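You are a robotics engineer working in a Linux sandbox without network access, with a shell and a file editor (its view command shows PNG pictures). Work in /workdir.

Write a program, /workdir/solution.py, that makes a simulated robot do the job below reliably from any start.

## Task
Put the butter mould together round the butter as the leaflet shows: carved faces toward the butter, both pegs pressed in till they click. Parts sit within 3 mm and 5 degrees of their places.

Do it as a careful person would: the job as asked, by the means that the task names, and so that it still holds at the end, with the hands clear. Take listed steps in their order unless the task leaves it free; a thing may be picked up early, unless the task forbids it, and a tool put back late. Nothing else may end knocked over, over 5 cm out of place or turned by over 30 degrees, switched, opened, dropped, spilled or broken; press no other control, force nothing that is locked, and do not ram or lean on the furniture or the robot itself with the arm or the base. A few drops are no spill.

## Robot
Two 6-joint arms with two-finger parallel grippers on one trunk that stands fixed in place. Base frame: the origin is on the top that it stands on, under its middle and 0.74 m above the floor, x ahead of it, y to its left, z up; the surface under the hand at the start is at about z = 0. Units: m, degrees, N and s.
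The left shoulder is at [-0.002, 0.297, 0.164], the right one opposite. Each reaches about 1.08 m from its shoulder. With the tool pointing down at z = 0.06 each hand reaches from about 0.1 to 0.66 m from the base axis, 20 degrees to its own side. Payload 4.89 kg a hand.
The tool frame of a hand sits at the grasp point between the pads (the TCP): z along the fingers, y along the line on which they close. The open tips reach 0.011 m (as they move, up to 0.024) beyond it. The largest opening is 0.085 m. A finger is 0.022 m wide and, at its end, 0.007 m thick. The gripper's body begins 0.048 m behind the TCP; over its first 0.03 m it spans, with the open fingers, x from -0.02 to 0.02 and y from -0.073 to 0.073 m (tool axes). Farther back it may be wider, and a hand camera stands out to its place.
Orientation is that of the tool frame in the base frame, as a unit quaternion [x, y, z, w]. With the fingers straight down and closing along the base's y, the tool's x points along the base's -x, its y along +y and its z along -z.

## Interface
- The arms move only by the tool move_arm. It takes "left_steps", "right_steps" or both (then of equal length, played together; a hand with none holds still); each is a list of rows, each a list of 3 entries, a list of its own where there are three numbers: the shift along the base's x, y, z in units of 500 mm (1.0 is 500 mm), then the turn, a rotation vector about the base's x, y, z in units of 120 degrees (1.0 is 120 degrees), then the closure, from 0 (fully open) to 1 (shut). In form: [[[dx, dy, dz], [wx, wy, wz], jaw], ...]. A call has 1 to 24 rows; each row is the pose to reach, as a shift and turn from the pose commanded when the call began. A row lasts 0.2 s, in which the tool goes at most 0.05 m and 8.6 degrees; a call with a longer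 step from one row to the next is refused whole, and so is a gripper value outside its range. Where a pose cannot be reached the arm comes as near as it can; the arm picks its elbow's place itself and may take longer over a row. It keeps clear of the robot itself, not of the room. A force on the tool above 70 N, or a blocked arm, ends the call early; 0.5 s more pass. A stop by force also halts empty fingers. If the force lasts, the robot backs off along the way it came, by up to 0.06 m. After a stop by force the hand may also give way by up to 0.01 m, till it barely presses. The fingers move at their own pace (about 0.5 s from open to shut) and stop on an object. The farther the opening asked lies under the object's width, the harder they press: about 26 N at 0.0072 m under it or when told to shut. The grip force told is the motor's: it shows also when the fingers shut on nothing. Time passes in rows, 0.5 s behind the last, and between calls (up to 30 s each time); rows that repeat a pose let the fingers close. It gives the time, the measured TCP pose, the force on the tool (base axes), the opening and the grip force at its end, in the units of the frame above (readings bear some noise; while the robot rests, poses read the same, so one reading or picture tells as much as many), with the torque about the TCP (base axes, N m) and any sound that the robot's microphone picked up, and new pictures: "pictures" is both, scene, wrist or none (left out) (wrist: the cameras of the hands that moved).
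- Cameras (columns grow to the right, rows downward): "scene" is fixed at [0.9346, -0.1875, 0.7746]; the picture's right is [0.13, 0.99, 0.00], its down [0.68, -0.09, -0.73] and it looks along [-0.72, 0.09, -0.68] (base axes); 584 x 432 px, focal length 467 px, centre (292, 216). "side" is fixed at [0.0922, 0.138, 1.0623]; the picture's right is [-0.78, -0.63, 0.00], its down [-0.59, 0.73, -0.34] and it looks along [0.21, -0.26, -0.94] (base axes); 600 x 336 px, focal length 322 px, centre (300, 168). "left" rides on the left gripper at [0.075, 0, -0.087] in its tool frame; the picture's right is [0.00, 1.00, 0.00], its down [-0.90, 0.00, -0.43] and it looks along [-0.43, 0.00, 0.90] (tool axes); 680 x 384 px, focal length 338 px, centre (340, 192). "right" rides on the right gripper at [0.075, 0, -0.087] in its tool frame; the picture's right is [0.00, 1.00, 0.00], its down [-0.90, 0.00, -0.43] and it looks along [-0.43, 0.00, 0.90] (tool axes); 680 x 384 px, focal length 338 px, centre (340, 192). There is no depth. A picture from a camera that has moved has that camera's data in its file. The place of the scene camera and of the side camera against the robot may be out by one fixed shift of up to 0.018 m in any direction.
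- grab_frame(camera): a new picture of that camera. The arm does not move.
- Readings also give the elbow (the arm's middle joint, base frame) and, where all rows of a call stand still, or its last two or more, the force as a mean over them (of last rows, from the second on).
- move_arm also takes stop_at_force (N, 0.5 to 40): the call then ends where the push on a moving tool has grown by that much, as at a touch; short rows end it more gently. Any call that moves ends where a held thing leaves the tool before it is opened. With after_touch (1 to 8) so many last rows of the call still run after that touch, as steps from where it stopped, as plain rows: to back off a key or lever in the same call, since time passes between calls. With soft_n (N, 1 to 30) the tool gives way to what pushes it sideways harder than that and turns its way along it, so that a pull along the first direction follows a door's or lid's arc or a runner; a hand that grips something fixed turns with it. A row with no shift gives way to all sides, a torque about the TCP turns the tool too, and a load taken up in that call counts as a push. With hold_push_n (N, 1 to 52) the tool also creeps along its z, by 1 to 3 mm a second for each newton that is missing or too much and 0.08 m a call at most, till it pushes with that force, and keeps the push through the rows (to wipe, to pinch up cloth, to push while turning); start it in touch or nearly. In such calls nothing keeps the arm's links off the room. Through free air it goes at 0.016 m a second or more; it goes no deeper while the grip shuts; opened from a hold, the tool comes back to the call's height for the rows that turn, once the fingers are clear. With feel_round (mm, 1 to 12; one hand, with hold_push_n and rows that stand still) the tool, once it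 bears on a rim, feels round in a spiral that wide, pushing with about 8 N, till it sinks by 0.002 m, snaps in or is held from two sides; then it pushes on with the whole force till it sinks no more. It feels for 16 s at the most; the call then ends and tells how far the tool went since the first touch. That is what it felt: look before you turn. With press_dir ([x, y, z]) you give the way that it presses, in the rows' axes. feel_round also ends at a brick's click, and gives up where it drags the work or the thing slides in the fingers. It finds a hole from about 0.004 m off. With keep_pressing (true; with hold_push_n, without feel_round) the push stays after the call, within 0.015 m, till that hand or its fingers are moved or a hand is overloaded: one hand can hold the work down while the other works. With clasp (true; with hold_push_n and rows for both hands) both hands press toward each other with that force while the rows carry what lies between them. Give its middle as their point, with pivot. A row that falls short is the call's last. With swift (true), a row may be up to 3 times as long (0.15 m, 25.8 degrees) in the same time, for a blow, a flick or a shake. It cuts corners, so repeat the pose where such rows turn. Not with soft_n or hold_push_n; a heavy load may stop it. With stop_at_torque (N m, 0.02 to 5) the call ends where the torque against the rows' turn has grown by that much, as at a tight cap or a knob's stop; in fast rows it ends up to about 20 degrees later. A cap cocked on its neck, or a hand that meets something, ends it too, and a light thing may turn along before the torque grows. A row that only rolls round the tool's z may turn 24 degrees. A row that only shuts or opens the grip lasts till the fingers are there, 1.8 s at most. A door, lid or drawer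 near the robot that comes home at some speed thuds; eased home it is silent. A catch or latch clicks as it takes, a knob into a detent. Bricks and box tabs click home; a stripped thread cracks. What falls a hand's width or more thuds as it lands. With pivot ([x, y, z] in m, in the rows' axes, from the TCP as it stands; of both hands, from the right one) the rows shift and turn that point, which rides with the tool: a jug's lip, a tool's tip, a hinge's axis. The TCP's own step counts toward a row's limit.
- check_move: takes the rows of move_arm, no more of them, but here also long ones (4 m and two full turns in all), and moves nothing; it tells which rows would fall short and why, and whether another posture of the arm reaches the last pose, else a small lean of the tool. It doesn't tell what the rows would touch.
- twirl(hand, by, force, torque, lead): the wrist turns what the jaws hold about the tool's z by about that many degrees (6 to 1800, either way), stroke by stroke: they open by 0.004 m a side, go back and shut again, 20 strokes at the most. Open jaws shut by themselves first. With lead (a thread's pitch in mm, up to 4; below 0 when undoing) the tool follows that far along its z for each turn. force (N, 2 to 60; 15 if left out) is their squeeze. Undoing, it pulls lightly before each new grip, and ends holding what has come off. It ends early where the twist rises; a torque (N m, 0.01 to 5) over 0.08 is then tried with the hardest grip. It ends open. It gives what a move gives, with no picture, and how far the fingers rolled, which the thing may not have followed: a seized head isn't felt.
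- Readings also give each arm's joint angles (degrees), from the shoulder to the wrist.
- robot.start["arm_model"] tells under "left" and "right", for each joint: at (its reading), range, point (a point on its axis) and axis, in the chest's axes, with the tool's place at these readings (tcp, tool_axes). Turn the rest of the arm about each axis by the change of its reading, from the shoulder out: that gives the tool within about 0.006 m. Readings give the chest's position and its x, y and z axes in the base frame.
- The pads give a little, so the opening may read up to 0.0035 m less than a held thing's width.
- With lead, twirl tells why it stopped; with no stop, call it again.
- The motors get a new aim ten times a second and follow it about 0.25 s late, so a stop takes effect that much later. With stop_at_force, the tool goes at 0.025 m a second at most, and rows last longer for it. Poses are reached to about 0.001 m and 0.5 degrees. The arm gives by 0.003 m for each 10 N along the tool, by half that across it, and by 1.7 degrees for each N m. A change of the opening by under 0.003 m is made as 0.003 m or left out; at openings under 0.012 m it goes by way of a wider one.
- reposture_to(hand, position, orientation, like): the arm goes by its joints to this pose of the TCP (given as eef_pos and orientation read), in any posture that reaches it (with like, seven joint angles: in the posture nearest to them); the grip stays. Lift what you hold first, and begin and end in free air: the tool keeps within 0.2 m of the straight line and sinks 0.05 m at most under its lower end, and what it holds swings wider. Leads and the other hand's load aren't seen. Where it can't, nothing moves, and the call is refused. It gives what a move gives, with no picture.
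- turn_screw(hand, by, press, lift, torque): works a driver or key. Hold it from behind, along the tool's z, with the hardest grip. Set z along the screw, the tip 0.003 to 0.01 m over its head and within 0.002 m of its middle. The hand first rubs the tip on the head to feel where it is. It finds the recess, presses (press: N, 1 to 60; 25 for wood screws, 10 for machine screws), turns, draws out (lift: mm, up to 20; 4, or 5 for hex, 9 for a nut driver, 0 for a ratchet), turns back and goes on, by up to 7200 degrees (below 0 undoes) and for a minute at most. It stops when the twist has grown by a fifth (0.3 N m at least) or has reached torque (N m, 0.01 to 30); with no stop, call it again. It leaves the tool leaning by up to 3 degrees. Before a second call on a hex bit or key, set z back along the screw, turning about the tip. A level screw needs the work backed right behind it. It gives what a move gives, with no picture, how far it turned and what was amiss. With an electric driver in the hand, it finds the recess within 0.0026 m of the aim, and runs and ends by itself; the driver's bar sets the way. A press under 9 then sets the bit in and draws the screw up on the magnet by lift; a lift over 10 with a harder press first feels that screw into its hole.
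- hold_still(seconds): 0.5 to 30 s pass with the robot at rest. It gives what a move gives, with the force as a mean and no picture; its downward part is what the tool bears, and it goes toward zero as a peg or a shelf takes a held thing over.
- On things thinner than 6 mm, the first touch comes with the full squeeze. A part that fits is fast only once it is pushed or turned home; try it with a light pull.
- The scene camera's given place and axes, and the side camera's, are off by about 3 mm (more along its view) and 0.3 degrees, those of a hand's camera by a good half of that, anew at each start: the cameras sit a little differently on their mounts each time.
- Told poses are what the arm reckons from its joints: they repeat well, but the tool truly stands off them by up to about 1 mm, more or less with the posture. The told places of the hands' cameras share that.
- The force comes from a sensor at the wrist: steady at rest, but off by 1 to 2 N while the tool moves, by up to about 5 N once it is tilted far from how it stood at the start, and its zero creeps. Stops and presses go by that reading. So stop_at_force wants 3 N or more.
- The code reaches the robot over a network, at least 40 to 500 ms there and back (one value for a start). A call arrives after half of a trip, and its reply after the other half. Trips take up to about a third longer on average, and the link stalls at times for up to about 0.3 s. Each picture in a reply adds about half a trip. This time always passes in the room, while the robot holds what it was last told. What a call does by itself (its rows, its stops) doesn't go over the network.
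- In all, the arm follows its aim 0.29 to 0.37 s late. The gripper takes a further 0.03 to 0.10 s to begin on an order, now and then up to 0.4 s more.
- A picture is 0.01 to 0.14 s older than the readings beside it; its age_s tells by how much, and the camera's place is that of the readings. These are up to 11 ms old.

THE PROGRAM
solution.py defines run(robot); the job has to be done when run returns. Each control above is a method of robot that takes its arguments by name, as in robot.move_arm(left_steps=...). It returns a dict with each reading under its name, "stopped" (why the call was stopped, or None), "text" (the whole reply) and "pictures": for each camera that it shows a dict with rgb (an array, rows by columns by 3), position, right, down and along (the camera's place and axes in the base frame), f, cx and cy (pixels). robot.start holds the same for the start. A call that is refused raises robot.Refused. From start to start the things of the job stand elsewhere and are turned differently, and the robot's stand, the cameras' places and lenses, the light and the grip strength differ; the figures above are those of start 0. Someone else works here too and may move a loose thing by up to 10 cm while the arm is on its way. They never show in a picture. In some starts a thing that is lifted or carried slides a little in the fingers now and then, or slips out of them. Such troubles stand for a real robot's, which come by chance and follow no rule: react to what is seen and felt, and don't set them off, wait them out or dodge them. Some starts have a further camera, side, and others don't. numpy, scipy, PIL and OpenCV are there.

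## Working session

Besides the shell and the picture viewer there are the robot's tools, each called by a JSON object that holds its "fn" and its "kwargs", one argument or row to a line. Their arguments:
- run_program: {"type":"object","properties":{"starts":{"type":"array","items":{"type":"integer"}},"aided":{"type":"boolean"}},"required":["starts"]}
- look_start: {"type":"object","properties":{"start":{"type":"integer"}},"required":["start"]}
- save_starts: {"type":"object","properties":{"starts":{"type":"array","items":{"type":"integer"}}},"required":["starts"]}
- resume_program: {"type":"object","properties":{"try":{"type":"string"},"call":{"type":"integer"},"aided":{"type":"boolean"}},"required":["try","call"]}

Start 0 reads:
time: 0.0
left_eef_pos: [0.5608, 0.0188, 0.3367]
left_orientation: [0.0, 1.0, 0.0, 0.0]
left_force: [0.0, 0.0, 0.0]
left_ft_torque: [0.0, 0.0, 0.0]
left_grip_width: 0.0852
left_finger_force: 0.1
left_joint angles: [26.6, 18.6, 0.0, 69.6, 88.2, 90.0, 26.6]
left_elbow: [0.1781, 0.3531, 0.5671]
right_eef_pos: [0.4794, -0.4521, 0.3053]
right_orientation: [0.0, 1.0, 0.0, 0.0]
right_force: [0.0, 0.0, 0.0]
right_ft_torque: [0.0, 0.0, 0.0]
right_grip_width: 0.0852
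right_finger_force: 0.1
right_joint angles: [-23.0, -12.5, 0.0, 107.1, 94.6, 90.0, -23.0]
right_elbow: [-0.022, -0.378, 0.5791]
chest position: [0.0001, -0.0, 0.1639]
chest axes: [[1.0, 0.0, 0.0], [0.0, 1.0, 0.0], [0.0, 0.0, 1.0]]
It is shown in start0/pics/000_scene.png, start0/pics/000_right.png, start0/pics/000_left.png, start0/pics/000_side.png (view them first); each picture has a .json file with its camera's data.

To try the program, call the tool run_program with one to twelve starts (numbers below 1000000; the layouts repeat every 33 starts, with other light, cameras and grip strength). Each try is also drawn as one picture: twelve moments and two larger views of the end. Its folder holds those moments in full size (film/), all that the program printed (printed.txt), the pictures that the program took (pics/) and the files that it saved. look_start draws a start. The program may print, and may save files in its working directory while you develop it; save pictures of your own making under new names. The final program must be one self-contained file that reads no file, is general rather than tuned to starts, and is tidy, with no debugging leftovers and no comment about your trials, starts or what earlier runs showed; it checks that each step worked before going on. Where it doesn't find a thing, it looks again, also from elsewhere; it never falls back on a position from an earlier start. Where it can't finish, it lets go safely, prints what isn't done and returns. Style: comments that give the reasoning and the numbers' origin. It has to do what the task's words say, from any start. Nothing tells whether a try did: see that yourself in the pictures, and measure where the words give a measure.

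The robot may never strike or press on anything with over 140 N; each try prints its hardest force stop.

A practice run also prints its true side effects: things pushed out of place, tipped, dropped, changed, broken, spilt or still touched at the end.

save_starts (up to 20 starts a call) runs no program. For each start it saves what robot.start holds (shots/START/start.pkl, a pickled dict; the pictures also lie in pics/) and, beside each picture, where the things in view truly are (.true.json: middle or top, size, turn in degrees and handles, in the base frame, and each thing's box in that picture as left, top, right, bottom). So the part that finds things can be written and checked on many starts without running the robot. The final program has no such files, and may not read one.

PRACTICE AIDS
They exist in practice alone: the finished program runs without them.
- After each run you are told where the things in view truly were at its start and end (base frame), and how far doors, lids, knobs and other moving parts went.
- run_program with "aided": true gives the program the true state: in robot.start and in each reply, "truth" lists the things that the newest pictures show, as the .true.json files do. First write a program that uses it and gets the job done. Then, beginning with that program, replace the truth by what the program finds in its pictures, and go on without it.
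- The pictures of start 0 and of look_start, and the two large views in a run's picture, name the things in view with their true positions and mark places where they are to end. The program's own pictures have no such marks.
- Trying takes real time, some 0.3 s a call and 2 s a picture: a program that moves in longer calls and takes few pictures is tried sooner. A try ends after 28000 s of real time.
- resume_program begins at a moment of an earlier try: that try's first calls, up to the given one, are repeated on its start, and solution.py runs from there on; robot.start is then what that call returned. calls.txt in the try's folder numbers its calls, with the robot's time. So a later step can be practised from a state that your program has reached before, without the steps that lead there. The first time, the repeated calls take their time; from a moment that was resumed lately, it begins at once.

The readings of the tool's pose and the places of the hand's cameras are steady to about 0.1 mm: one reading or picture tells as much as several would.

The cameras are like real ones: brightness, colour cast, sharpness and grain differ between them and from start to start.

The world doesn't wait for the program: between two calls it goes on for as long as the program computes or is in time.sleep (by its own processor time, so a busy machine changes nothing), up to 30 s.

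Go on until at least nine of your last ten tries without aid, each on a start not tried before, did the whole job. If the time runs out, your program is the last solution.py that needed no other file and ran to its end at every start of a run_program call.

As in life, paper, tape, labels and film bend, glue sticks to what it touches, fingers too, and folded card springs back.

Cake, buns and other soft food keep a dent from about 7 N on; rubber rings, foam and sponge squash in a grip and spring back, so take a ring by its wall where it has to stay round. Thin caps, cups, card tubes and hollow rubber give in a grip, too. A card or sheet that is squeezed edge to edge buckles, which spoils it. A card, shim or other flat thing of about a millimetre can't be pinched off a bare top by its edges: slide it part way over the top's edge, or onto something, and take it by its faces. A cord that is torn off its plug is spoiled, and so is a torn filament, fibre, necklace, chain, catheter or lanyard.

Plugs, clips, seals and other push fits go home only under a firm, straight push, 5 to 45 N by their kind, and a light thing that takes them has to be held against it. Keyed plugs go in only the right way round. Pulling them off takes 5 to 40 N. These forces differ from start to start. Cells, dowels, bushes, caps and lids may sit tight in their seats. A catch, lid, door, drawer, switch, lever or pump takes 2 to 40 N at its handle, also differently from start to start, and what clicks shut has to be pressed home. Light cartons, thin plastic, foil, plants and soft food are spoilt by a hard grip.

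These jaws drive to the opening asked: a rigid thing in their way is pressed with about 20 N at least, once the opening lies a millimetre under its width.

```bash
cd /workdir; ls -laR . | head -50; cat start0/pics/*.json; nproc; free -g; python3 -V
```

```text
.:
total 16
drwxr-xr-x  4 agent agent 4096 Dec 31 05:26 .
drwxr-xr-x 22 root  root  4096 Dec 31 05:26 ..
drwxr-xr-x  2 agent agent 4096 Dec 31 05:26 pics
drwxr-xr-x  3 agent agent 4096 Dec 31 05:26 start0

./pics:
total 8
drwxr-xr-x 2 agent agent 4096 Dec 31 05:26 .
drwxr-xr-x 4 agent agent 4096 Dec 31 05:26 ..

./start0:
total 12
drwxr-xr-x 3 agent agent 4096 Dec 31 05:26 .
drwxr-xr-x 4 agent agent 4096 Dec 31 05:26 ..
drwxr-xr-x 2 agent agent 4096 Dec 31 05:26 pics

./start0/pics:
total 1488
drwxr-xr-x 2 agent agent   4096 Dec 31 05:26 .
drwxr-xr-x 3 agent agent   4096 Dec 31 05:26 ..
-rw-r--r-- 1 agent agent    195 Jan  1  1970 000_left.json
-rw-r--r-- 1 agent agent 418293 Jan  1  1970 000_left.png
-rw-r--r-- 1 agent agent    197 Jan  1  1970 000_right.json
-rw-r--r-- 1 agent agent 338015 Jan  1  1970 000_right.png
-rw-r--r-- 1 agent agent    198 Jan  1  1970 000_scene.json
-rw-r--r-- 1 agent agent 402894 Jan  1  1970 000_scene.png
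-rw-r--r-- 1 agent agent    195 Jan  1  1970 000_side.json
-rw-r--r-- 1 agent agent 329173 Jan  1  1970 000_side.png
{"position": [0.4856, 0.0188, 0.4236], "right": [-0.0013, 1.0, 0.0002], "down": [0.9026, 0.0011, 0.4305], "along": [0.4305, 0.0007, -0.9026], "f": 338.1, "cx": 340.0, "cy": 192.0, "age_s": 0.041}{"position": [0.4035, -0.4526, 0.3926], "right": [-0.0013, 1.0, -0.0002], "down": [0.9022, 0.0012, 0.4312], "along": [0.4312, 0.0004, -0.9022], "f": 338.1, "cx": 340.0, "cy": 192.0, "age_s": 0.025}{"position": [0.9346, -0.1875, 0.7746], "right": [0.1296, 0.9916, 0.0], "down": [0.6783, -0.0887, -0.7294], "along": [-0.7232, 0.0945, -0.6841], "f": 467.4, "cx": 292.0, "cy": 216.0, "age_s": 0.103}{"position": [0.0922, 0.138, 1.0623], "right": [-0.7773, -0.6291, 0.0], "down": [-0.5916, 0.731, -0.34], "along": [0.2139, -0.2643, -0.9404], "f": 322.3, "cx": 300.0, "cy": 168.0, "age_s": 0.101}2
               total        used        free      shared  buff/cache   available
Mem:               3           0           3           0           0           3
Swap:              0           0           0
Python 3.13.15
```

View /workdir/start0/pics/000_scene.png

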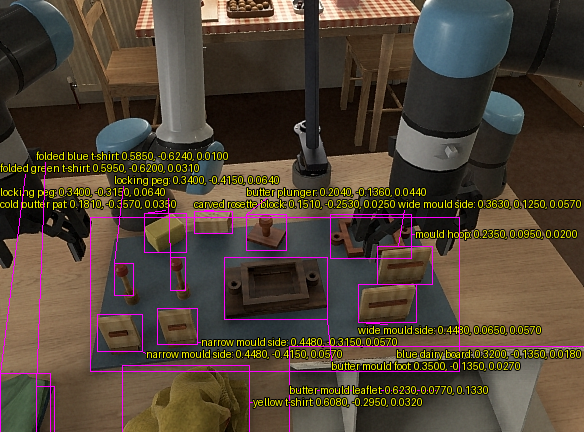

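View /workdir/start0/pics/000_right.png

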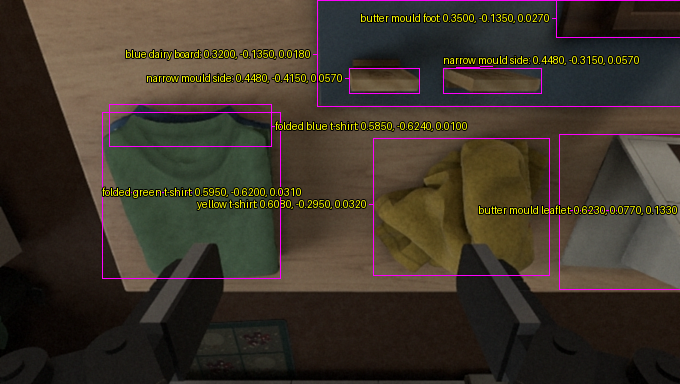

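View /workdir/start0/pics/000_left.png

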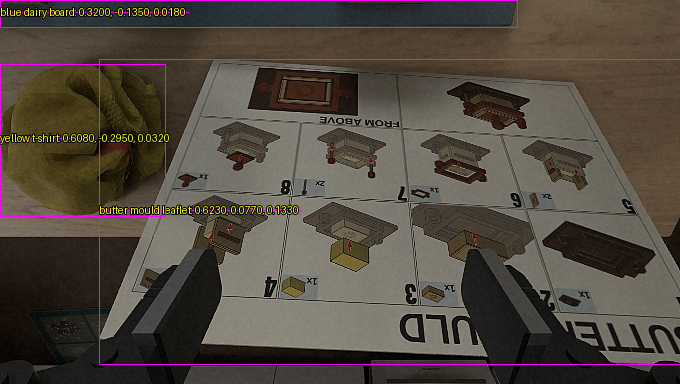

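View /workdir/start0/pics/000_side.png

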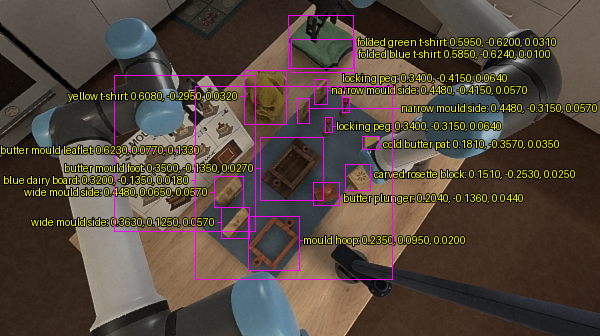

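{"fn": "save_starts", "kwargs": {
  "starts": [0,1,2,3,4,5,6,7,8,9,10,11,12,13,14,15,16,17,18,19]
}}

```text
shots/0: start.pkl, pics/000_scene.true.json, pics/000_right.true.json, pics/000_left.true.json, pics/000_side.true.json
shots/1: start.pkl, pics/000_scene.true.json, pics/000_right.true.json, pics/000_left.true.json, pics/000_side.true.json
shots/2: start.pkl, pics/000_scene.true.json, pics/000_right.true.json, pics/000_left.true.json, pics/000_side.true.json
shots/3: start.pkl, pics/000_scene.true.json, pics/000_right.true.json, pics/000_left.true.json, pics/000_side.true.json
shots/4: start.pkl, pics/000_scene.true.json, pics/000_right.true.json, pics/000_left.true.json, pics/000_side.true.json
shots/5: start.pkl, pics/000_scene.true.json, pics/000_right.true.json, pics/000_left.true.json, pics/000_side.true.json
shots/6: start.pkl, pics/000_scene.true.json, pics/000_right.true.json, pics/000_left.true.json, pics/000_side.true.json
shots/7: start.pkl, pics/000_scene.true.json, pics/000_right.true.json, pics/000_left.true.json, pics/000_side.true.json
shots/8: start.pkl, pics/000_scene.true.json, pics/000_right.true.json, pics/000_left.true.json, pics/000_side.true.json
shots/9: start.pkl, pics/000_scene.true.json, pics/000_right.true.json, pics/000_left.true.json, pics/000_side.true.json
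shots/10: start.pkl, pics/000_scene.true.json, pics/000_right.true.json, pics/000_left.true.json, pics/000_side.true.json
shots/11: start.pkl, pics/000_scene.true.json, pics/000_right.true.json, pics/000_left.true.json, pics/000_side.true.json
shots/12: start.pkl, pics/000_scene.true.json, pics/000_right.true.json, pics/000_left.true.json, pics/000_side.true.json
shots/13: start.pkl, pics/000_scene.true.json, pics/000_right.true.json, pics/000_left.true.json, pics/000_side.true.json
shots/14: start.pkl, pics/000_scene.true.json, pics/000_right.true.json, pics/000_left.true.json, pics/000_side.true.json
shots/15: start.pkl, pics/000_scene.true.json, pics/000_right.true.json, pics/000_left.true.json, pics/000_side.true.json
shots/16: start.pkl, pics/000_scene.true.json, pics/000_right.true.json, pics/000_left.true.json, pics/000_side.true.json
shots/17: start.pkl, pics/000_scene.true.json, pics/000_right.true.json, pics/000_left.true.json, pics/000_side.true.json
shots/18: start.pkl, pics/000_scene.true.json, pics/000_right.true.json, pics/000_left.true.json, pics/000_side.true.json
shots/19: start.pkl, pics/000_scene.true.json, pics/000_right.true.json, pics/000_left.true.json, pics/000_side.true.json
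```

```bash
cd /workdir; ls -R shots | head -40; cat shots/0/pics/*scene*.true.json; pip list 2>/dev/null
```

```text
shots:
0
1
10
11
12
13
14
15
16
17
18
19
2
3
4
5
6
7
8
9

shots/0:
pics
start.pkl

shots/0/pics:
000_left.json
000_left.png
000_left.true.json
000_right.json
000_right.png
000_right.true.json
000_scene.json
000_scene.png
000_scene.true.json
000_side.json
000_side.png
000_side.true.json

{"time_s": 0.0, "things": [{"name": "carved rosette block", "centre": [0.151, -0.253, 0.025], "size": [0.075, 0.055, 0.03], "yaw": 81.0, "tilt": 19, "foot_top_z": [-0.001, 0.05], "box": [194, 211, 232, 233]}, {"name": "cold butter pat", "centre": [0.181, -0.357, 0.035], "size": [0.072, 0.052, 0.046], "yaw": -56.0, "tilt": 0, "foot_top_z": [0.012, 0.058], "box": [144, 213, 186, 252]}, {"name": "wide mould side", "centre": [0.448, 0.065, 0.057], "size": [0.096, 0.016, 0.09], "yaw": -90.0, "tilt": 0, "foot_top_z": [0.012, 0.102], "box": [358, 284, 416, 322]}, {"name": "wide mould side", "centre": [0.363, 0.125, 0.057], "size": [0.096, 0.016, 0.09], "yaw": -90.0, "tilt": 0, "foot_top_z": [0.012, 0.102], "box": [377, 246, 432, 284]}, {"name": "narrow mould side", "centre": [0.448, -0.315, 0.057], "size": [0.055, 0.016, 0.09], "yaw": -90.0, "tilt": 0, "foot_top_z": [0.012, 0.102], "box": [157, 308, 197, 344]}, {"name": "narrow mould side", "centre": [0.448, -0.415, 0.057], "size": [0.055, 0.016, 0.09], "yaw": -90.0, "tilt": 0, "foot_top_z": [0.012, 0.102], "box": [97, 314, 142, 351]}, {"name": "mould hoop", "centre": [0.235, 0.095, 0.02], "size": [0.184, 0.106, 0.016], "yaw": -90.0, "tilt": 0, "foot_top_z": [0.012, 0.028], "box": [330, 214, 411, 258]}, {"name": "butter plunger", "centre": [0.204, -0.136, 0.044], "size": [0.074, 0.054, 0.063], "yaw": -120.0, "tilt": 0, "foot_top_z":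 [0.012, 0.075], "box": [246, 214, 286, 250]}, {"name": "locking peg", "centre": [0.34, -0.315, 0.064], "size": [0.022, 0.022, 0.104], "yaw": -90.0, "tilt": 0, "foot_top_z": [0.012, 0.116], "box": [170, 257, 185, 290]}, {"name": "locking peg", "centre": [0.34, -0.415, 0.064], "size": [0.022, 0.022, 0.104], "yaw": -90.0, "tilt": 0, "foot_top_z": [0.012, 0.116], "box": [114, 263, 133, 295]}, {"name": "butter mould leaflet", "centre": [0.623, 0.077, 0.133], "size": [0.42, 0.193, 0.265], "yaw": -94.0, "tilt": 0, "foot_top_z": [0.0, 0.265], "box": [289, 346, 584, 432]}, {"name": "yellow t-shirt", "centre": [0.608, -0.295, 0.032], "corners": [[0.7, -0.321, 0.002], [0.612, -0.206, 0.002], [0.519, -0.243, 0.019], [0.61, -0.409, 0.004]], "top_z": 0.112, "own_corners": [[0.547, -0.298, 0.002], [0.601, -0.292, 0.001], [0.642, -0.396, 0.001], [0.558, -0.217, 0.001]], "lies_open": 0.19, "neck": [0.691, -0.304, 0.003], "box": [122, 365, 249, 432]}, {"name": "folded green t-shirt", "centre": [0.595, -0.62, 0.031], "size": [0.189, 0.229, 0.021], "yaw": 91.0, "tilt": 0, "foot_top_z": [0.021, 0.042], "box": [0, 373, 50, 432]}, {"name": "folded blue t-shirt", "centre": [0.585, -0.624, 0.01], "size": [0.189, 0.229, 0.021], "yaw": 89.0, "tilt": 0, "foot_top_z": [-0.002, 0.022], "box": [36, 386, 54, 432]}, {"name": "butter mould foot", "centre": [0.35, -0.135, 0.027], "size": [0.196, 0.12, 0.03], "yaw": -90.0, "tilt": 0, "foot_top_z": [0.012, 0.042], "box": [224, 257, 327, 319]}, {"name": "blue dairy board", "centre": [0.32, -0.135, 0.018], "size": [0.68, 0.32, 0.036], "yaw": -90.0, "tilt": 0, "foot_top_z": [0.0, 0.036], "box": [90, 217, 459, 371]}]}
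```

{"fn": "save_starts", "kwargs": {
  "starts": [20,21,22,23,24,25,26,27,28,29,30,31,32]
}}

```text
shots/20: start.pkl, pics/000_scene.true.json, pics/000_right.true.json, pics/000_left.true.json, pics/000_side.true.json
shots/21: start.pkl, pics/000_scene.true.json, pics/000_right.true.json, pics/000_left.true.json, pics/000_side.true.json
shots/22: start.pkl, pics/000_scene.true.json, pics/000_right.true.json, pics/000_left.true.json, pics/000_side.true.json
shots/23: start.pkl, pics/000_scene.true.json, pics/000_right.true.json, pics/000_left.true.json, pics/000_side.true.json
shots/24: start.pkl, pics/000_scene.true.json, pics/000_right.true.json, pics/000_left.true.json, pics/000_side.true.json
shots/25: start.pkl, pics/000_scene.true.json, pics/000_right.true.json, pics/000_left.true.json, pics/000_side.true.json
shots/26: start.pkl, pics/000_scene.true.json, pics/000_right.true.json, pics/000_left.true.json, pics/000_side.true.json
shots/27: start.pkl, pics/000_scene.true.json, pics/000_right.true.json, pics/000_left.true.json, pics/000_side.true.json
shots/28: start.pkl, pics/000_scene.true.json, pics/000_right.true.json, pics/000_left.true.json, pics/000_side.true.json
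shots/29: start.pkl, pics/000_scene.true.json, pics/000_right.true.json, pics/000_left.true.json, pics/000_side.true.json
shots/30: start.pkl, pics/000_scene.true.json, pics/000_right.true.json, pics/000_left.true.json, pics/000_side.true.json
shots/31: start.pkl, pics/000_scene.true.json, pics/000_right.true.json, pics/000_left.true.json, pics/000_side.true.json
shots/32: start.pkl, pics/000_scene.true.json, pics/000_right.true.json, pics/000_left.true.json, pics/000_side.true.json
```

```bash
cd /workdir; mkdir -p dev; cat > dev/truths.py <<'E'
import json,glob,pickle
def truth(s):
    out={}
    for f in sorted(glob.glob(f'/workdir/shots/{s}/pics/*.true.json')):
        for t in json.load(open(f))['things']:
            out[(t['name'],tuple(t.get('centre',t.get('top',[]))))]=t
    return list(out.values())
if __name__=='__main__':
  for s in range(33):
    print('---',s)
    st=pickle.load(open(f'/workdir/shots/{s}/start.pkl','rb'))
    print(st['left_eef_pos'],st['right_eef_pos'],list(st['pictures']), st['pictures']['scene']['position'])
    for t in sorted(truth(s),key=lambda t:t['name']):
        print('  ',t['name'],t.get('centre'),t.get('size'),t.get('yaw'),t.get('tilt'),t.get('foot_top_z'))
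E
python3 dev/truths.py | head -150; python3 -c "
import pickle
st=pickle.load(open('shots/0/start.pkl','rb'))
for k,v in st.items():
    if k!='pictures': print(k,v)
print({k:(v if k!='rgb' else v.shape) for k,v in st['pictures']['left'].items()})
"
```

```text
--- 0
[0.5608, 0.0188, 0.3367] [0.4794, -0.4521, 0.3053] ['scene', 'right', 'left', 'side'] [ 0.9346 -0.1875  0.7746]
   blue dairy board [0.32, -0.135, 0.018] [0.68, 0.32, 0.036] -90.0 0 [0.0, 0.036]
   butter mould foot [0.35, -0.135, 0.027] [0.196, 0.12, 0.03] -90.0 0 [0.012, 0.042]
   butter mould leaflet [0.623, 0.077, 0.133] [0.42, 0.193, 0.265] -94.0 0 [0.0, 0.265]
   butter plunger [0.204, -0.136, 0.044] [0.074, 0.054, 0.063] -120.0 0 [0.012, 0.075]
   carved rosette block [0.151, -0.253, 0.025] [0.075, 0.055, 0.03] 81.0 19 [-0.001, 0.05]
   cold butter pat [0.181, -0.357, 0.035] [0.072, 0.052, 0.046] -56.0 0 [0.012, 0.058]
   folded blue t-shirt [0.585, -0.624, 0.01] [0.189, 0.229, 0.021] 89.0 0 [-0.002, 0.022]
   folded green t-shirt [0.595, -0.62, 0.031] [0.189, 0.229, 0.021] 91.0 0 [0.021, 0.042]
   locking peg [0.34, -0.315, 0.064] [0.022, 0.022, 0.104] -90.0 0 [0.012, 0.116]
   locking peg [0.34, -0.415, 0.064] [0.022, 0.022, 0.104] -90.0 0 [0.012, 0.116]
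   mould hoop [0.235, 0.095, 0.02] [0.184, 0.106, 0.016] -90.0 0 [0.012, 0.028]
   narrow mould side [0.448, -0.315, 0.057] [0.055, 0.016, 0.09] -90.0 0 [0.012, 0.102]
   narrow mould side [0.448, -0.415, 0.057] [0.055, 0.016, 0.09] -90.0 0 [0.012, 0.102]
   wide mould side [0.448, 0.065, 0.057] [0.096, 0.016, 0.09] -90.0 0 [0.012, 0.102]
   wide mould side [0.363, 0.125, 0.057] [0.096, 0.016, 0.09] -90.0 0 [0.012, 0.102]
   yellow t-shirt [0.608, -0.295, 0.032] None None None None
--- 1
[0.4738, 0.0177, 0.276] [0.4214, -0.4498, 0.2963] ['scene', 'right', 'left', 'side'] [0.1617 0.6319 0.6539]
   blue dairy board [0.32, -0.135, 0.018] [0.68, 0.32, 0.036] -90.0 0 [0.0, 0.036]
   butter mould foot [0.35, -0.135, 0.027] [0.196, 0.12, 0.03] -90.0 0 [0.012, 0.042]
   butter mould leaflet [0.611, 0.032, 0.133] [0.42, 0.193, 0.265] -93.0 0 [0.0, 0.265]
   butter plunger [0.216, -0.019, 0.044] [0.074, 0.054, 0.063] -72.0 0 [0.012, 0.075]
   carved rosette block [0.208, -0.266, 0.027] [0.075, 0.055, 0.03] 149.0 0 [0.012, 0.042]
   cold butter pat [0.271, -0.375, 0.035] [0.072, 0.052, 0.046] -35.0 0 [0.012, 0.058]
   folded blue t-shirt [0.585, -0.624, 0.01] [0.189, 0.229, 0.021] 89.0 0 [-0.002, 0.022]
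   folded green t-shirt [0.595, -0.62, 0.031] [0.189, 0.229, 0.021] 91.0 0 [0.021, 0.042]
   locking peg [0.34, -0.315, 0.064] [0.022, 0.022, 0.104] -90.0 0 [0.012, 0.116]
   locking peg [0.34, -0.415, 0.064] [0.022, 0.022, 0.104] -90.0 0 [0.012, 0.116]
   mould hoop [0.181, 0.136, 0.02] [0.184, 0.106, 0.016] 175.0 0 [0.012, 0.028]
   narrow mould side [0.448, -0.315, 0.057] [0.055, 0.016, 0.09] -90.0 0 [0.012, 0.102]
   narrow mould side [0.448, -0.415, 0.057] [0.055, 0.016, 0.09] -90.0 0 [0.012, 0.102]
   wide mould side [0.448, 0.065, 0.057] [0.096, 0.016, 0.09] -90.0 0 [0.012, 0.102]
   wide mould side [0.363, 0.125, 0.057] [0.096, 0.016, 0.09] -90.0 0 [0.012, 0.102]
   yellow t-shirt [0.608, -0.295, 0.032] None None None None
--- 2
[0.5608, 0.0158, 0.345] [0.3941, -0.494, 0.3623] ['scene', 'right', 'left', 'side'] [ 0.7092 -0.6047  0.8369]
   blue dairy board [0.32, -0.135, 0.018] [0.68, 0.32, 0.036] -90.0 0 [0.0, 0.036]
   butter mould foot [0.35, -0.135, 0.027] [0.196, 0.12, 0.03] -90.0 0 [0.012, 0.042]
   butter mould leaflet [0.619, 0.057, 0.133] [0.42, 0.193, 0.265] -97.0 0 [0.0, 0.265]
   butter plunger [0.148, -0.09, 0.041] [0.074, 0.054, 0.063] 6.0 17 [-0.001, 0.083]
   carved rosette block [0.19, -0.256, 0.027] [0.075, 0.055, 0.03] -153.0 0 [0.012, 0.042]
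   cold butter pat [0.22, -0.36, 0.035] [0.072, 0.052, 0.046] -90.0 0 [0.012, 0.058]
   folded blue t-shirt [0.585, -0.624, 0.01] [0.189, 0.229, 0.021] 89.0 0 [-0.002, 0.022]
   folded green t-shirt [0.595, -0.62, 0.031] [0.189, 0.229, 0.021] 91.0 0 [0.021, 0.042]
   locking peg [0.34, -0.315, 0.064] [0.022, 0.022, 0.104] -90.0 0 [0.012, 0.116]
   locking peg [0.34, -0.415, 0.064] [0.022, 0.022, 0.104] -90.0 0 [0.012, 0.116]
   mould hoop [0.199, 0.123, 0.02] [0.184, 0.106, 0.016] 149.0 0 [0.012, 0.028]
   narrow mould side [0.448, -0.315, 0.057] [0.055, 0.016, 0.09] -90.0 0 [0.012, 0.102]
   narrow mould side [0.448, -0.415, 0.057] [0.055, 0.016, 0.09] -90.0 0 [0.012, 0.102]
   wide mould side [0.448, 0.065, 0.057] [0.096, 0.016, 0.09] -90.0 0 [0.012, 0.102]
   wide mould side [0.363, 0.125, 0.057] [0.096, 0.016, 0.09] -90.0 0 [0.012, 0.102]
   yellow t-shirt [0.608, -0.295, 0.032] None None None None
--- 3
[0.5598, 0.0364, 0.352] [0.5049, -0.5907, 0.3086] ['scene', 'right', 'left', 'side'] [ 1.2105 -0.375   1.016 ]
   butter mould foot [0.35, -0.135, 0.027] [0.196, 0.12, 0.03] -90.0 0 [0.012, 0.042]
   butter mould leaflet [0.612, 0.039, 0.133] [0.42, 0.193, 0.265] -93.0 0 [0.0, 0.265]
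   butter plunger [0.236, -0.042, 0.044] [0.074, 0.054, 0.063] -105.0 0 [0.012, 0.075]
   carved rosette block [0.227, -0.187, 0.027] [0.075, 0.055, 0.03] -164.0 0 [0.012, 0.042]
   cold butter pat [0.262, -0.348, 0.035] [0.072, 0.052, 0.046] -34.0 0 [0.012, 0.058]
   folded blue t-shirt [0.585, -0.624, 0.01] [0.189, 0.229, 0.021] 89.0 0 [-0.002, 0.022]
   folded green t-shirt [0.595, -0.62, 0.031] [0.189, 0.229, 0.021] 91.0 0 [0.021, 0.042]
   locking peg [0.34, -0.315, 0.064] [0.022, 0.022, 0.104] -90.0 0 [0.012, 0.116]
   locking peg [0.34, -0.415, 0.064] [0.022, 0.022, 0.104] -90.0 0 [0.012, 0.116]
   mould hoop [0.18, 0.129, 0.02] [0.184, 0.106, 0.016] 106.0 0 [0.012, 0.028]
   narrow mould side [0.448, -0.315, 0.057] [0.055, 0.016, 0.09] -90.0 0 [0.012, 0.102]
   narrow mould side [0.448, -0.415, 0.057] [0.055, 0.016, 0.09] -90.0 0 [0.012, 0.102]
   wide mould side [0.448, 0.065, 0.057] [0.096, 0.016, 0.09] -90.0 0 [0.012, 0.102]
   wide mould side [0.363, 0.125, 0.057] [0.096, 0.016, 0.09] -90.0 0 [0.012, 0.102]
   yellow t-shirt [0.608, -0.295, 0.032] None None None None
--- 4
[0.3877, -0.0243, 0.3378] [0.506, -0.438, 0.3063] ['scene', 'right', 'left', 'side'] [1.1154 0.2439 0.9715]
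   blue dairy board [0.32, -0.135, 0.018] [0.68, 0.32, 0.036] -90.0 0 [0.0, 0.036]
   butter mould foot [0.35, -0.135, 0.027] [0.196, 0.12, 0.03] -90.0 0 [0.012, 0.042]
   butter mould leaflet [0.607, 0.054, 0.133] [0.42, 0.193, 0.265] -90.0 0 [0.0, 0.265]
   butter plunger [0.206, -0.144, 0.044] [0.074, 0.054, 0.063] 26.0 0 [0.012, 0.075]
   carved rosette block [0.19, -0.256, 0.027] [0.075, 0.055, 0.03] -137.0 0 [0.012, 0.042]
   cold butter pat [0.271, -0.435, 0.035] [0.072, 0.052, 0.046] 117.0 0 [0.012, 0.058]
   folded blue t-shirt [0.585, -0.624, 0.01] [0.189, 0.229, 0.021] 89.0 0 [-0.002, 0.022]
   folded green t-shirt [0.595, -0.62, 0.031] [0.189, 0.229, 0.021] 91.0 0 [0.021, 0.042]
   locking peg [0.34, -0.315, 0.064] [0.022, 0.022, 0.104] -90.0 0 [0.012, 0.116]
   locking peg [0.34, -0.415, 0.064] [0.022, 0.022, 0.104] -90.0 0 [0.012, 0.116]
   mould hoop [0.197, 0.183, 0.019] [0.184, 0.106, 0.016] -23.0 8 [-0.003, 0.042]
   narrow mould side [0.448, -0.315, 0.057] [0.055, 0.016, 0.09] -90.0 0 [0.012, 0.102]
   narrow mould side [0.448, -0.415, 0.057] [0.055, 0.016, 0.09] -90.0 0 [0.012, 0.102]
   wide mould side [0.448, 0.065, 0.057] [0.096, 0.016, 0.09] -90.0 0 [0.012, 0.102]
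   wide mould side [0.363, 0.125, 0.057] [0.096, 0.016, 0.09] -90.0 0 [0.012, 0.102]
   yellow t-shirt [0.608, -0.295, 0.032] None None None None
--- 5
[0.3887, -0.021, 0.3394] [0.5549, -0.5027, 0.3198] ['scene', 'right', 'left', 'side'] [-0.0884 -0.0181  0.8304]
   blue dairy board [0.32, -0.135, 0.018] [0.68, 0.32, 0.036] -90.0 0 [0.0, 0.036]
   butter mould foot [0.35, -0.135, 0.027] [0.196, 0.12, 0.03] -90.0 0 [0.012, 0.042]
   butter mould leaflet [0.61, 0.141, 0.133] [0.42, 0.193, 0.265] -89.0 0 [0.0, 0.265]
   butter plunger [0.21, -0.085, 0.044] [0.074, 0.054, 0.063] -90.0 0 [0.012, 0.075]
   carved rosette block [0.169, -0.234, 0.027] [0.075, 0.055, 0.03] 70.0 0 [0.012, 0.042]
   cold butter pat [0.279, -0.311, 0.035] [0.072, 0.052, 0.046] 94.0 0 [0.012, 0.058]
   folded blue t-shirt [0.585, -0.624, 0.01] [0.189, 0.229, 0.021] 89.0 0 [-0.002, 0.022]
   folded green t-shirt [0.595, -0.62, 0.031] [0.189, 0.229, 0.021] 91.0 0 [0.021, 0.042]
   locking peg [0.34, -0.315, 0.064] [0.022, 0.022, 0.104] -90.0 0 [0.012, 0.116]
   locking peg [0.34, -0.415, 0.064] [0.022, 0.022, 0.104] -90.0 0 [0.012, 0.116]
   mould hoop [0.235, 0.095, 0.02] [0.184, 0.106, 0.016] -90.0 0 [0.012, 0.028]
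   narrow mould side [0.448, -0.315, 0.057] [0.055, 0.016, 0.09] -90.0 0 [0.012, 0.102]
   narrow mould side [0.448, -0.415, 0.057] [0.055, 0.016, 0.09] -90.0 0 [0.012, 0.102]
   wide mould side [0.448, 0.065, 0.057] [0.096, 0.016, 0.09] -90.0 0 [0.012, 0.102]
   wide mould side [0.363, 0.125, 0.057] [0.096, 0.016, 0.09] -90.0 0 [0.012, 0.102]
   yellow t-shirt [0.608, -0.295, 0.032] None None None None
--- 6
[0.5584, 0.0517, 0.2935] [0.2617, -0.7236, 0.2723] ['scene', 'right', 'left', 'side'] [ 0.999  -0.5471  0.7752]
   blue dairy board [0.32, -0.135, 0.018] [0.68, 0.32, 0.036] -90.0 0 [0.0, 0.036]
   butter mould foot [0.35, -0.135, 0.027] [0.196, 0.12, 0.03] -90.0 0 [0.012, 0.042]
   butter mould leaflet [0.599, 0.062, 0.133] [0.42, 0.193, 0.265] -91.0 0 [0.0, 0.265]
   butter plunger [0.179, -0.127, 0.044] [0.074, 0.054, 0.063] -19.0 0 [0.012, 0.075]
   carved rosette block [0.246, -0.266, 0.027] [0.075, 0.055, 0.03] 87.0 0 [0.012, 0.042]
   cold butter pat [0.167, -0.322, 0.035] [0.072, 0.052, 0.046] 16.0 0 [0.012, 0.058]
   folded blue t-shirt [0.585, -0.624, 0.01] [0.189, 0.229, 0.021] 89.0 0 [-0.002, 0.022]
   folded green t-shirt [0.595, -0.62, 0.031] [0.189, 0.229, 0.021] 91.0 0 [0.021, 0.042]
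   locking peg [0.34, -0.315, 0.064] [0.022, 0.022, 0.104] -90.0 0 [0.012, 0.116]
   locking peg [0.34, -0.415, 0.064] [0.022, 0.022, 0.104] -90.0 0 [0.012, 0.116]
   mould hoop [0.227, 0.124, 0.02] [0.184, 0.106, 0.016] 8.0 0 [0.012, 0.028]
   narrow mould side [0.448, -0.315, 0.057] [0.055, 0.016, 0.09] -90.0 0 [0.012, 0.102]
   narrow mould side [0.448, -0.415, 0.057] [0.055, 0.016, 0.09] -90.0 0 [0.012, 0.102]
   wide mould side [0.448, 0.065, 0.057] [0.096, 0.016, 0.09] -90.0 0 [0.012, 0.102]
   wide mould side [0.363, 0.125, 0.057] [0.096, 0.016, 0.09] -90.0 0 [0.012, 0.102]
   yellow t-shirt [0.608, -0.295, 0.032] None None None None
--- 7
[0.5582, 0.0586, 0.3324] [0.4651, -0.4285, 0.3451] ['scene', 'right', 'left', 'side'] [1.296  0.0935 0.8916]
   blue dairy board [0.32, -0.135, 0.018] [0.68, 0.32, 0.036] -90.0 0 [0.0, 0.036]
   butter mould foot [0.35, -0.135, 0.027] [0.196, 0.12, 0.03] -90.0 0 [0.012, 0.042]
   butter mould leaflet [0.625, 0.101, 0.133] [0.42, 0.193, 0.265] -93.0 0 [0.0, 0.265]
   butter plunger [0.232, -0.061, 0.044] [0.074, 0.054, 0.063] 169.0 0 [0.012, 0.075]
   carved rosette block [0.171, -0.239, 0.027] [0.075, 0.055, 0.03] -70.0 0 [0.012, 0.042]
   cold butter pat [0.275, -0.449, 0.035] [0.072, 0.052, 0.046] 117.0 0 [0.012, 0.058]
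   folded blue t-shirt [0.585, -0.624, 0.01] [0.189, 0.229, 0.021] 89.0 0 [-0.002, 0.022]
   folded green t-shirt [0.595, -0.62, 0.031] [0.189, 0.229, 0.021] 91.0 0 [0.021, 0.042]
   locking peg [0.34, -0.315, 0.064] [0.022, 0.022, 0.104] -90.0 0 [0.012, 0.116]
   locking peg [0.34, -0.415, 0.064] [0.022, 0.022, 0.104] -90.0 0 [0.012, 0.116]
   mould hoop [0.203, 0.147, 0.02] [0.184, 0.106, 0.016] 105.0 0 [0.012, 0.028]
   narrow mould side [0.448, -0.315, 0.057] [0.055, 0.016, 0.09] -90.0 0 [0.012, 0.102]
   narrow mould side [0.448, -0.415, 0.057] [0.055, 0.016, 0.09] -90.0 0 [0.012, 0.102]
   wide mould side [0.448, 0.065, 0.057] [0.096, 0.016, 0.09] -90.0 0 [0.012, 0.102]
   wide mould side [0.363, 0.125, 0.057] [0.096, 0.016, 0.09] -90.0 0 [0.012, 0.102]
   yellow t-shirt [0.608, -0.295, 0.032] None None None None
--- 8
[0.5604, 0.0078, 0.3471] [0.5045, -0.4079, 0.3596] ['scene', 'right', 'left', 'side'] [ 0.2335 -0.8676  0.6454]
   blue dairy board [0.32, -0.135, 0.018] [0.68, 0.32, 0.036] -90.0 0 [0.0, 0.036]
   butter mould foot [0.35, -0.135, 0.027] [0.196, 0.12, 0.03] -90.0 0 [0.012, 0.042]
   butter mould leaflet [0.608, 0.143, 0.133] [0.42, 0.193, 0.265] -92.0 0 [0.0, 0.265]
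   butter plunger [0.229, -0.057, 0.044] [0.074, 0.054, 0.063] -137.0 0 [0.012, 0.075]
   carved rosette block [0.187, -0.205, 0.027] [0.075, 0.055, 0.03] -95.0 0 [0.012, 0.042]
stopped None
text time: 0.0
left_eef_pos: [0.5608, 0.0188, 0.3367]
left_orientation: [0.0, 1.0, 0.0, 0.0]
left_force: [0.0, 0.0, 0.0]
left_ft_torque: [0.0, 0.0, 0.0]
left_grip_width: 0.0852
left_finger_force: 0.1
left_joint angles: [26.6, 18.6, 0.0, 69.6, 88.2, 90.0, 26.6]
left_elbow: [0.1781, 0.3531, 0.5671]
right_eef_pos: [0.4794, -0.4521, 0.3053]
right_orientation: [0.0, 1.0, 0.0, 0.0]
right_force: [0.0, 0.0, 0.0]
right_ft_torque: [0.0, 0.0, 0.0]
right_grip_width: 0.0852
right_finger_force: 0.1
right_joint angles: [-23.0, -12.5, 0.0, 107.1, 94.6, 90.0, -23.0]
right_elbow: [-0.022, -0.378, 0.5791]
chest position: [0.0001, -0.0, 0.1639]
chest axes: [[1.0, 0.0, 0.0], [0.0, 1.0, 0.0], [0.0, 0.0, 1.0]]
time 0.0
left_eef_pos [0.5608, 0.0188, 0.3367]
left_orientation [0.0, 1.0, 0.0, 0.0]
left_force [0.0, 0.0, 0.0]
left_ft_torque [0.0, 0.0, 0.0]
left_grip_width 0.0852
left_finger_force 0.1
left_joint angles [26.6, 18.6, 0.0, 69.6, 88.2, 90.0, 26.6]
left_elbow [0.1781, 0.3531, 0.5671]
right_eef_pos [0.4794, -0.4521, 0.3053]
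right_orientation [0.0, 1.0, 0.0, 0.0]
right_force [0.0, 0.0, 0.0]
right_ft_torque [0.0, 0.0, 0.0]
right_grip_width 0.0852
right_finger_force 0.1
right_joint angles [-23.0, -12.5, 0.0, 107.1, 94.6, 90.0, -23.0]
right_elbow [-0.022, -0.378, 0.5791]
chest position [0.0001, -0.0, 0.1639]
chest axes [[1.0, 0.0, 0.0], [0.0, 1.0, 0.0], [0.0, 0.0, 1.0]]
arm_model {'left': {'at': [26.65, 18.64, 0.0, 69.58, 88.19, 90.0, 26.65], 'range': [[-170.0, 170.0], [-95.0, 112.0], [0.0, 0.0], [2.0, 164.0], [-66.0, 273.0], [-170.0, 170.0], [-175.0, 175.0]], 'point': [[0.06, 0.42, 0.0], [-0.0019, 0.2967, 0.0], [-0.0019, 0.2967, 0.0], [0.1782, 0.3528, 0.4027], [0.5284, 0.1771, 0.4149], [0.4715, 0.0636, 0.4149], [0.5608, 0.0188, 0.3149]], 'axis': [[0.0, 0.0, -1.0], [0.4485, 0.8938, 0.0], [0.0, 0.0, 0.0], [0.4485, 0.8938, 0.0], [-0.4485, -0.8938, 0.0], [0.8938, -0.4485, -0.0006], [0.0005, -0.0003, 1.0]], 'slides': [False, False, False, False, False, False, False], 'tcp': [0.5607, 0.0188, 0.1728], 'tool_axes': [[-1.0, 0.0, 0.0005], [0.0, 1.0, 0.0003], [-0.0005, 0.0003, -1.0]]}, 'right': {'at': [-22.99, -12.52, 0.0, 107.14, 94.64, 90.0, -22.98], 'range': [[-170.0, 170.0], [-95.0, 112.0], [0.0, 0.0], [2.0, 164.0], [-66.0, 273.0], [-170.0, 170.0], [-175.0, 175.0]], 'point': [[0.06, -0.42, 0.0], [0.1139, -0.293, 0.0], [0.1139, -0.293, 0.0], [-0.0221, -0.3776, 0.4149], [0.3376, -0.5302, 0.3834], [0.3872, -0.4133, 0.3834], [0.4793, -0.4523, 0.2834]], 'axis': [[0.0, 0.0, 1.0], [0.3906, 0.9206, 0.0], [0.0, 0.0, 0.0], [0.3906, 0.9206, 0.0], [-0.3906, -0.9206, 0.0], [-0.9206, 0.3906, -0.0004], [0.0004, -0.0001, -1.0]], 'slides': [False, False, False, False, False, False, False], 'tcp': [0.4793, -0.4524, 0.1414], 'tool_axes': [[-1.0, 0.0003, -0.0004], [0.0003, 1.0, -0.0001], [0.0004, -0.0001, -1.0]]}}
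{'position': array([0.4856, 0.0188, 0.4236]), 'right': array([-1.3e-03,  1.0e+00,  2.0e-04]), 'down': array([0.9026, 0.0011, 0.4305]), 'along': array([ 4.305e-01,  7.000e-04, -9.026e-01]), 'f': 338.1, 'cx': 340.0, 'cy': 192.0, 'age_s': 0.041, 'rgb': (384, 680, 3)}Traceback (most recent call last):
  File "/workdir/dev/truths.py", line 14, in <module>
    print('  ',t['name'],t.get('centre'),t.get('size'),t.get('yaw'),t.get('tilt'),t.get('foot_top_z'))
    ~~~~~^^^^^^^^^^^^^^^^^^^^^^^^^^^^^^^^^^^^^^^^^^^^^^^^^^^^^^^^^^^^^^^^^^^^^^^^^^^^^^^^^^^^^^^^^^^^^
BrokenPipeError: [Errno 32] Broken pipe
```

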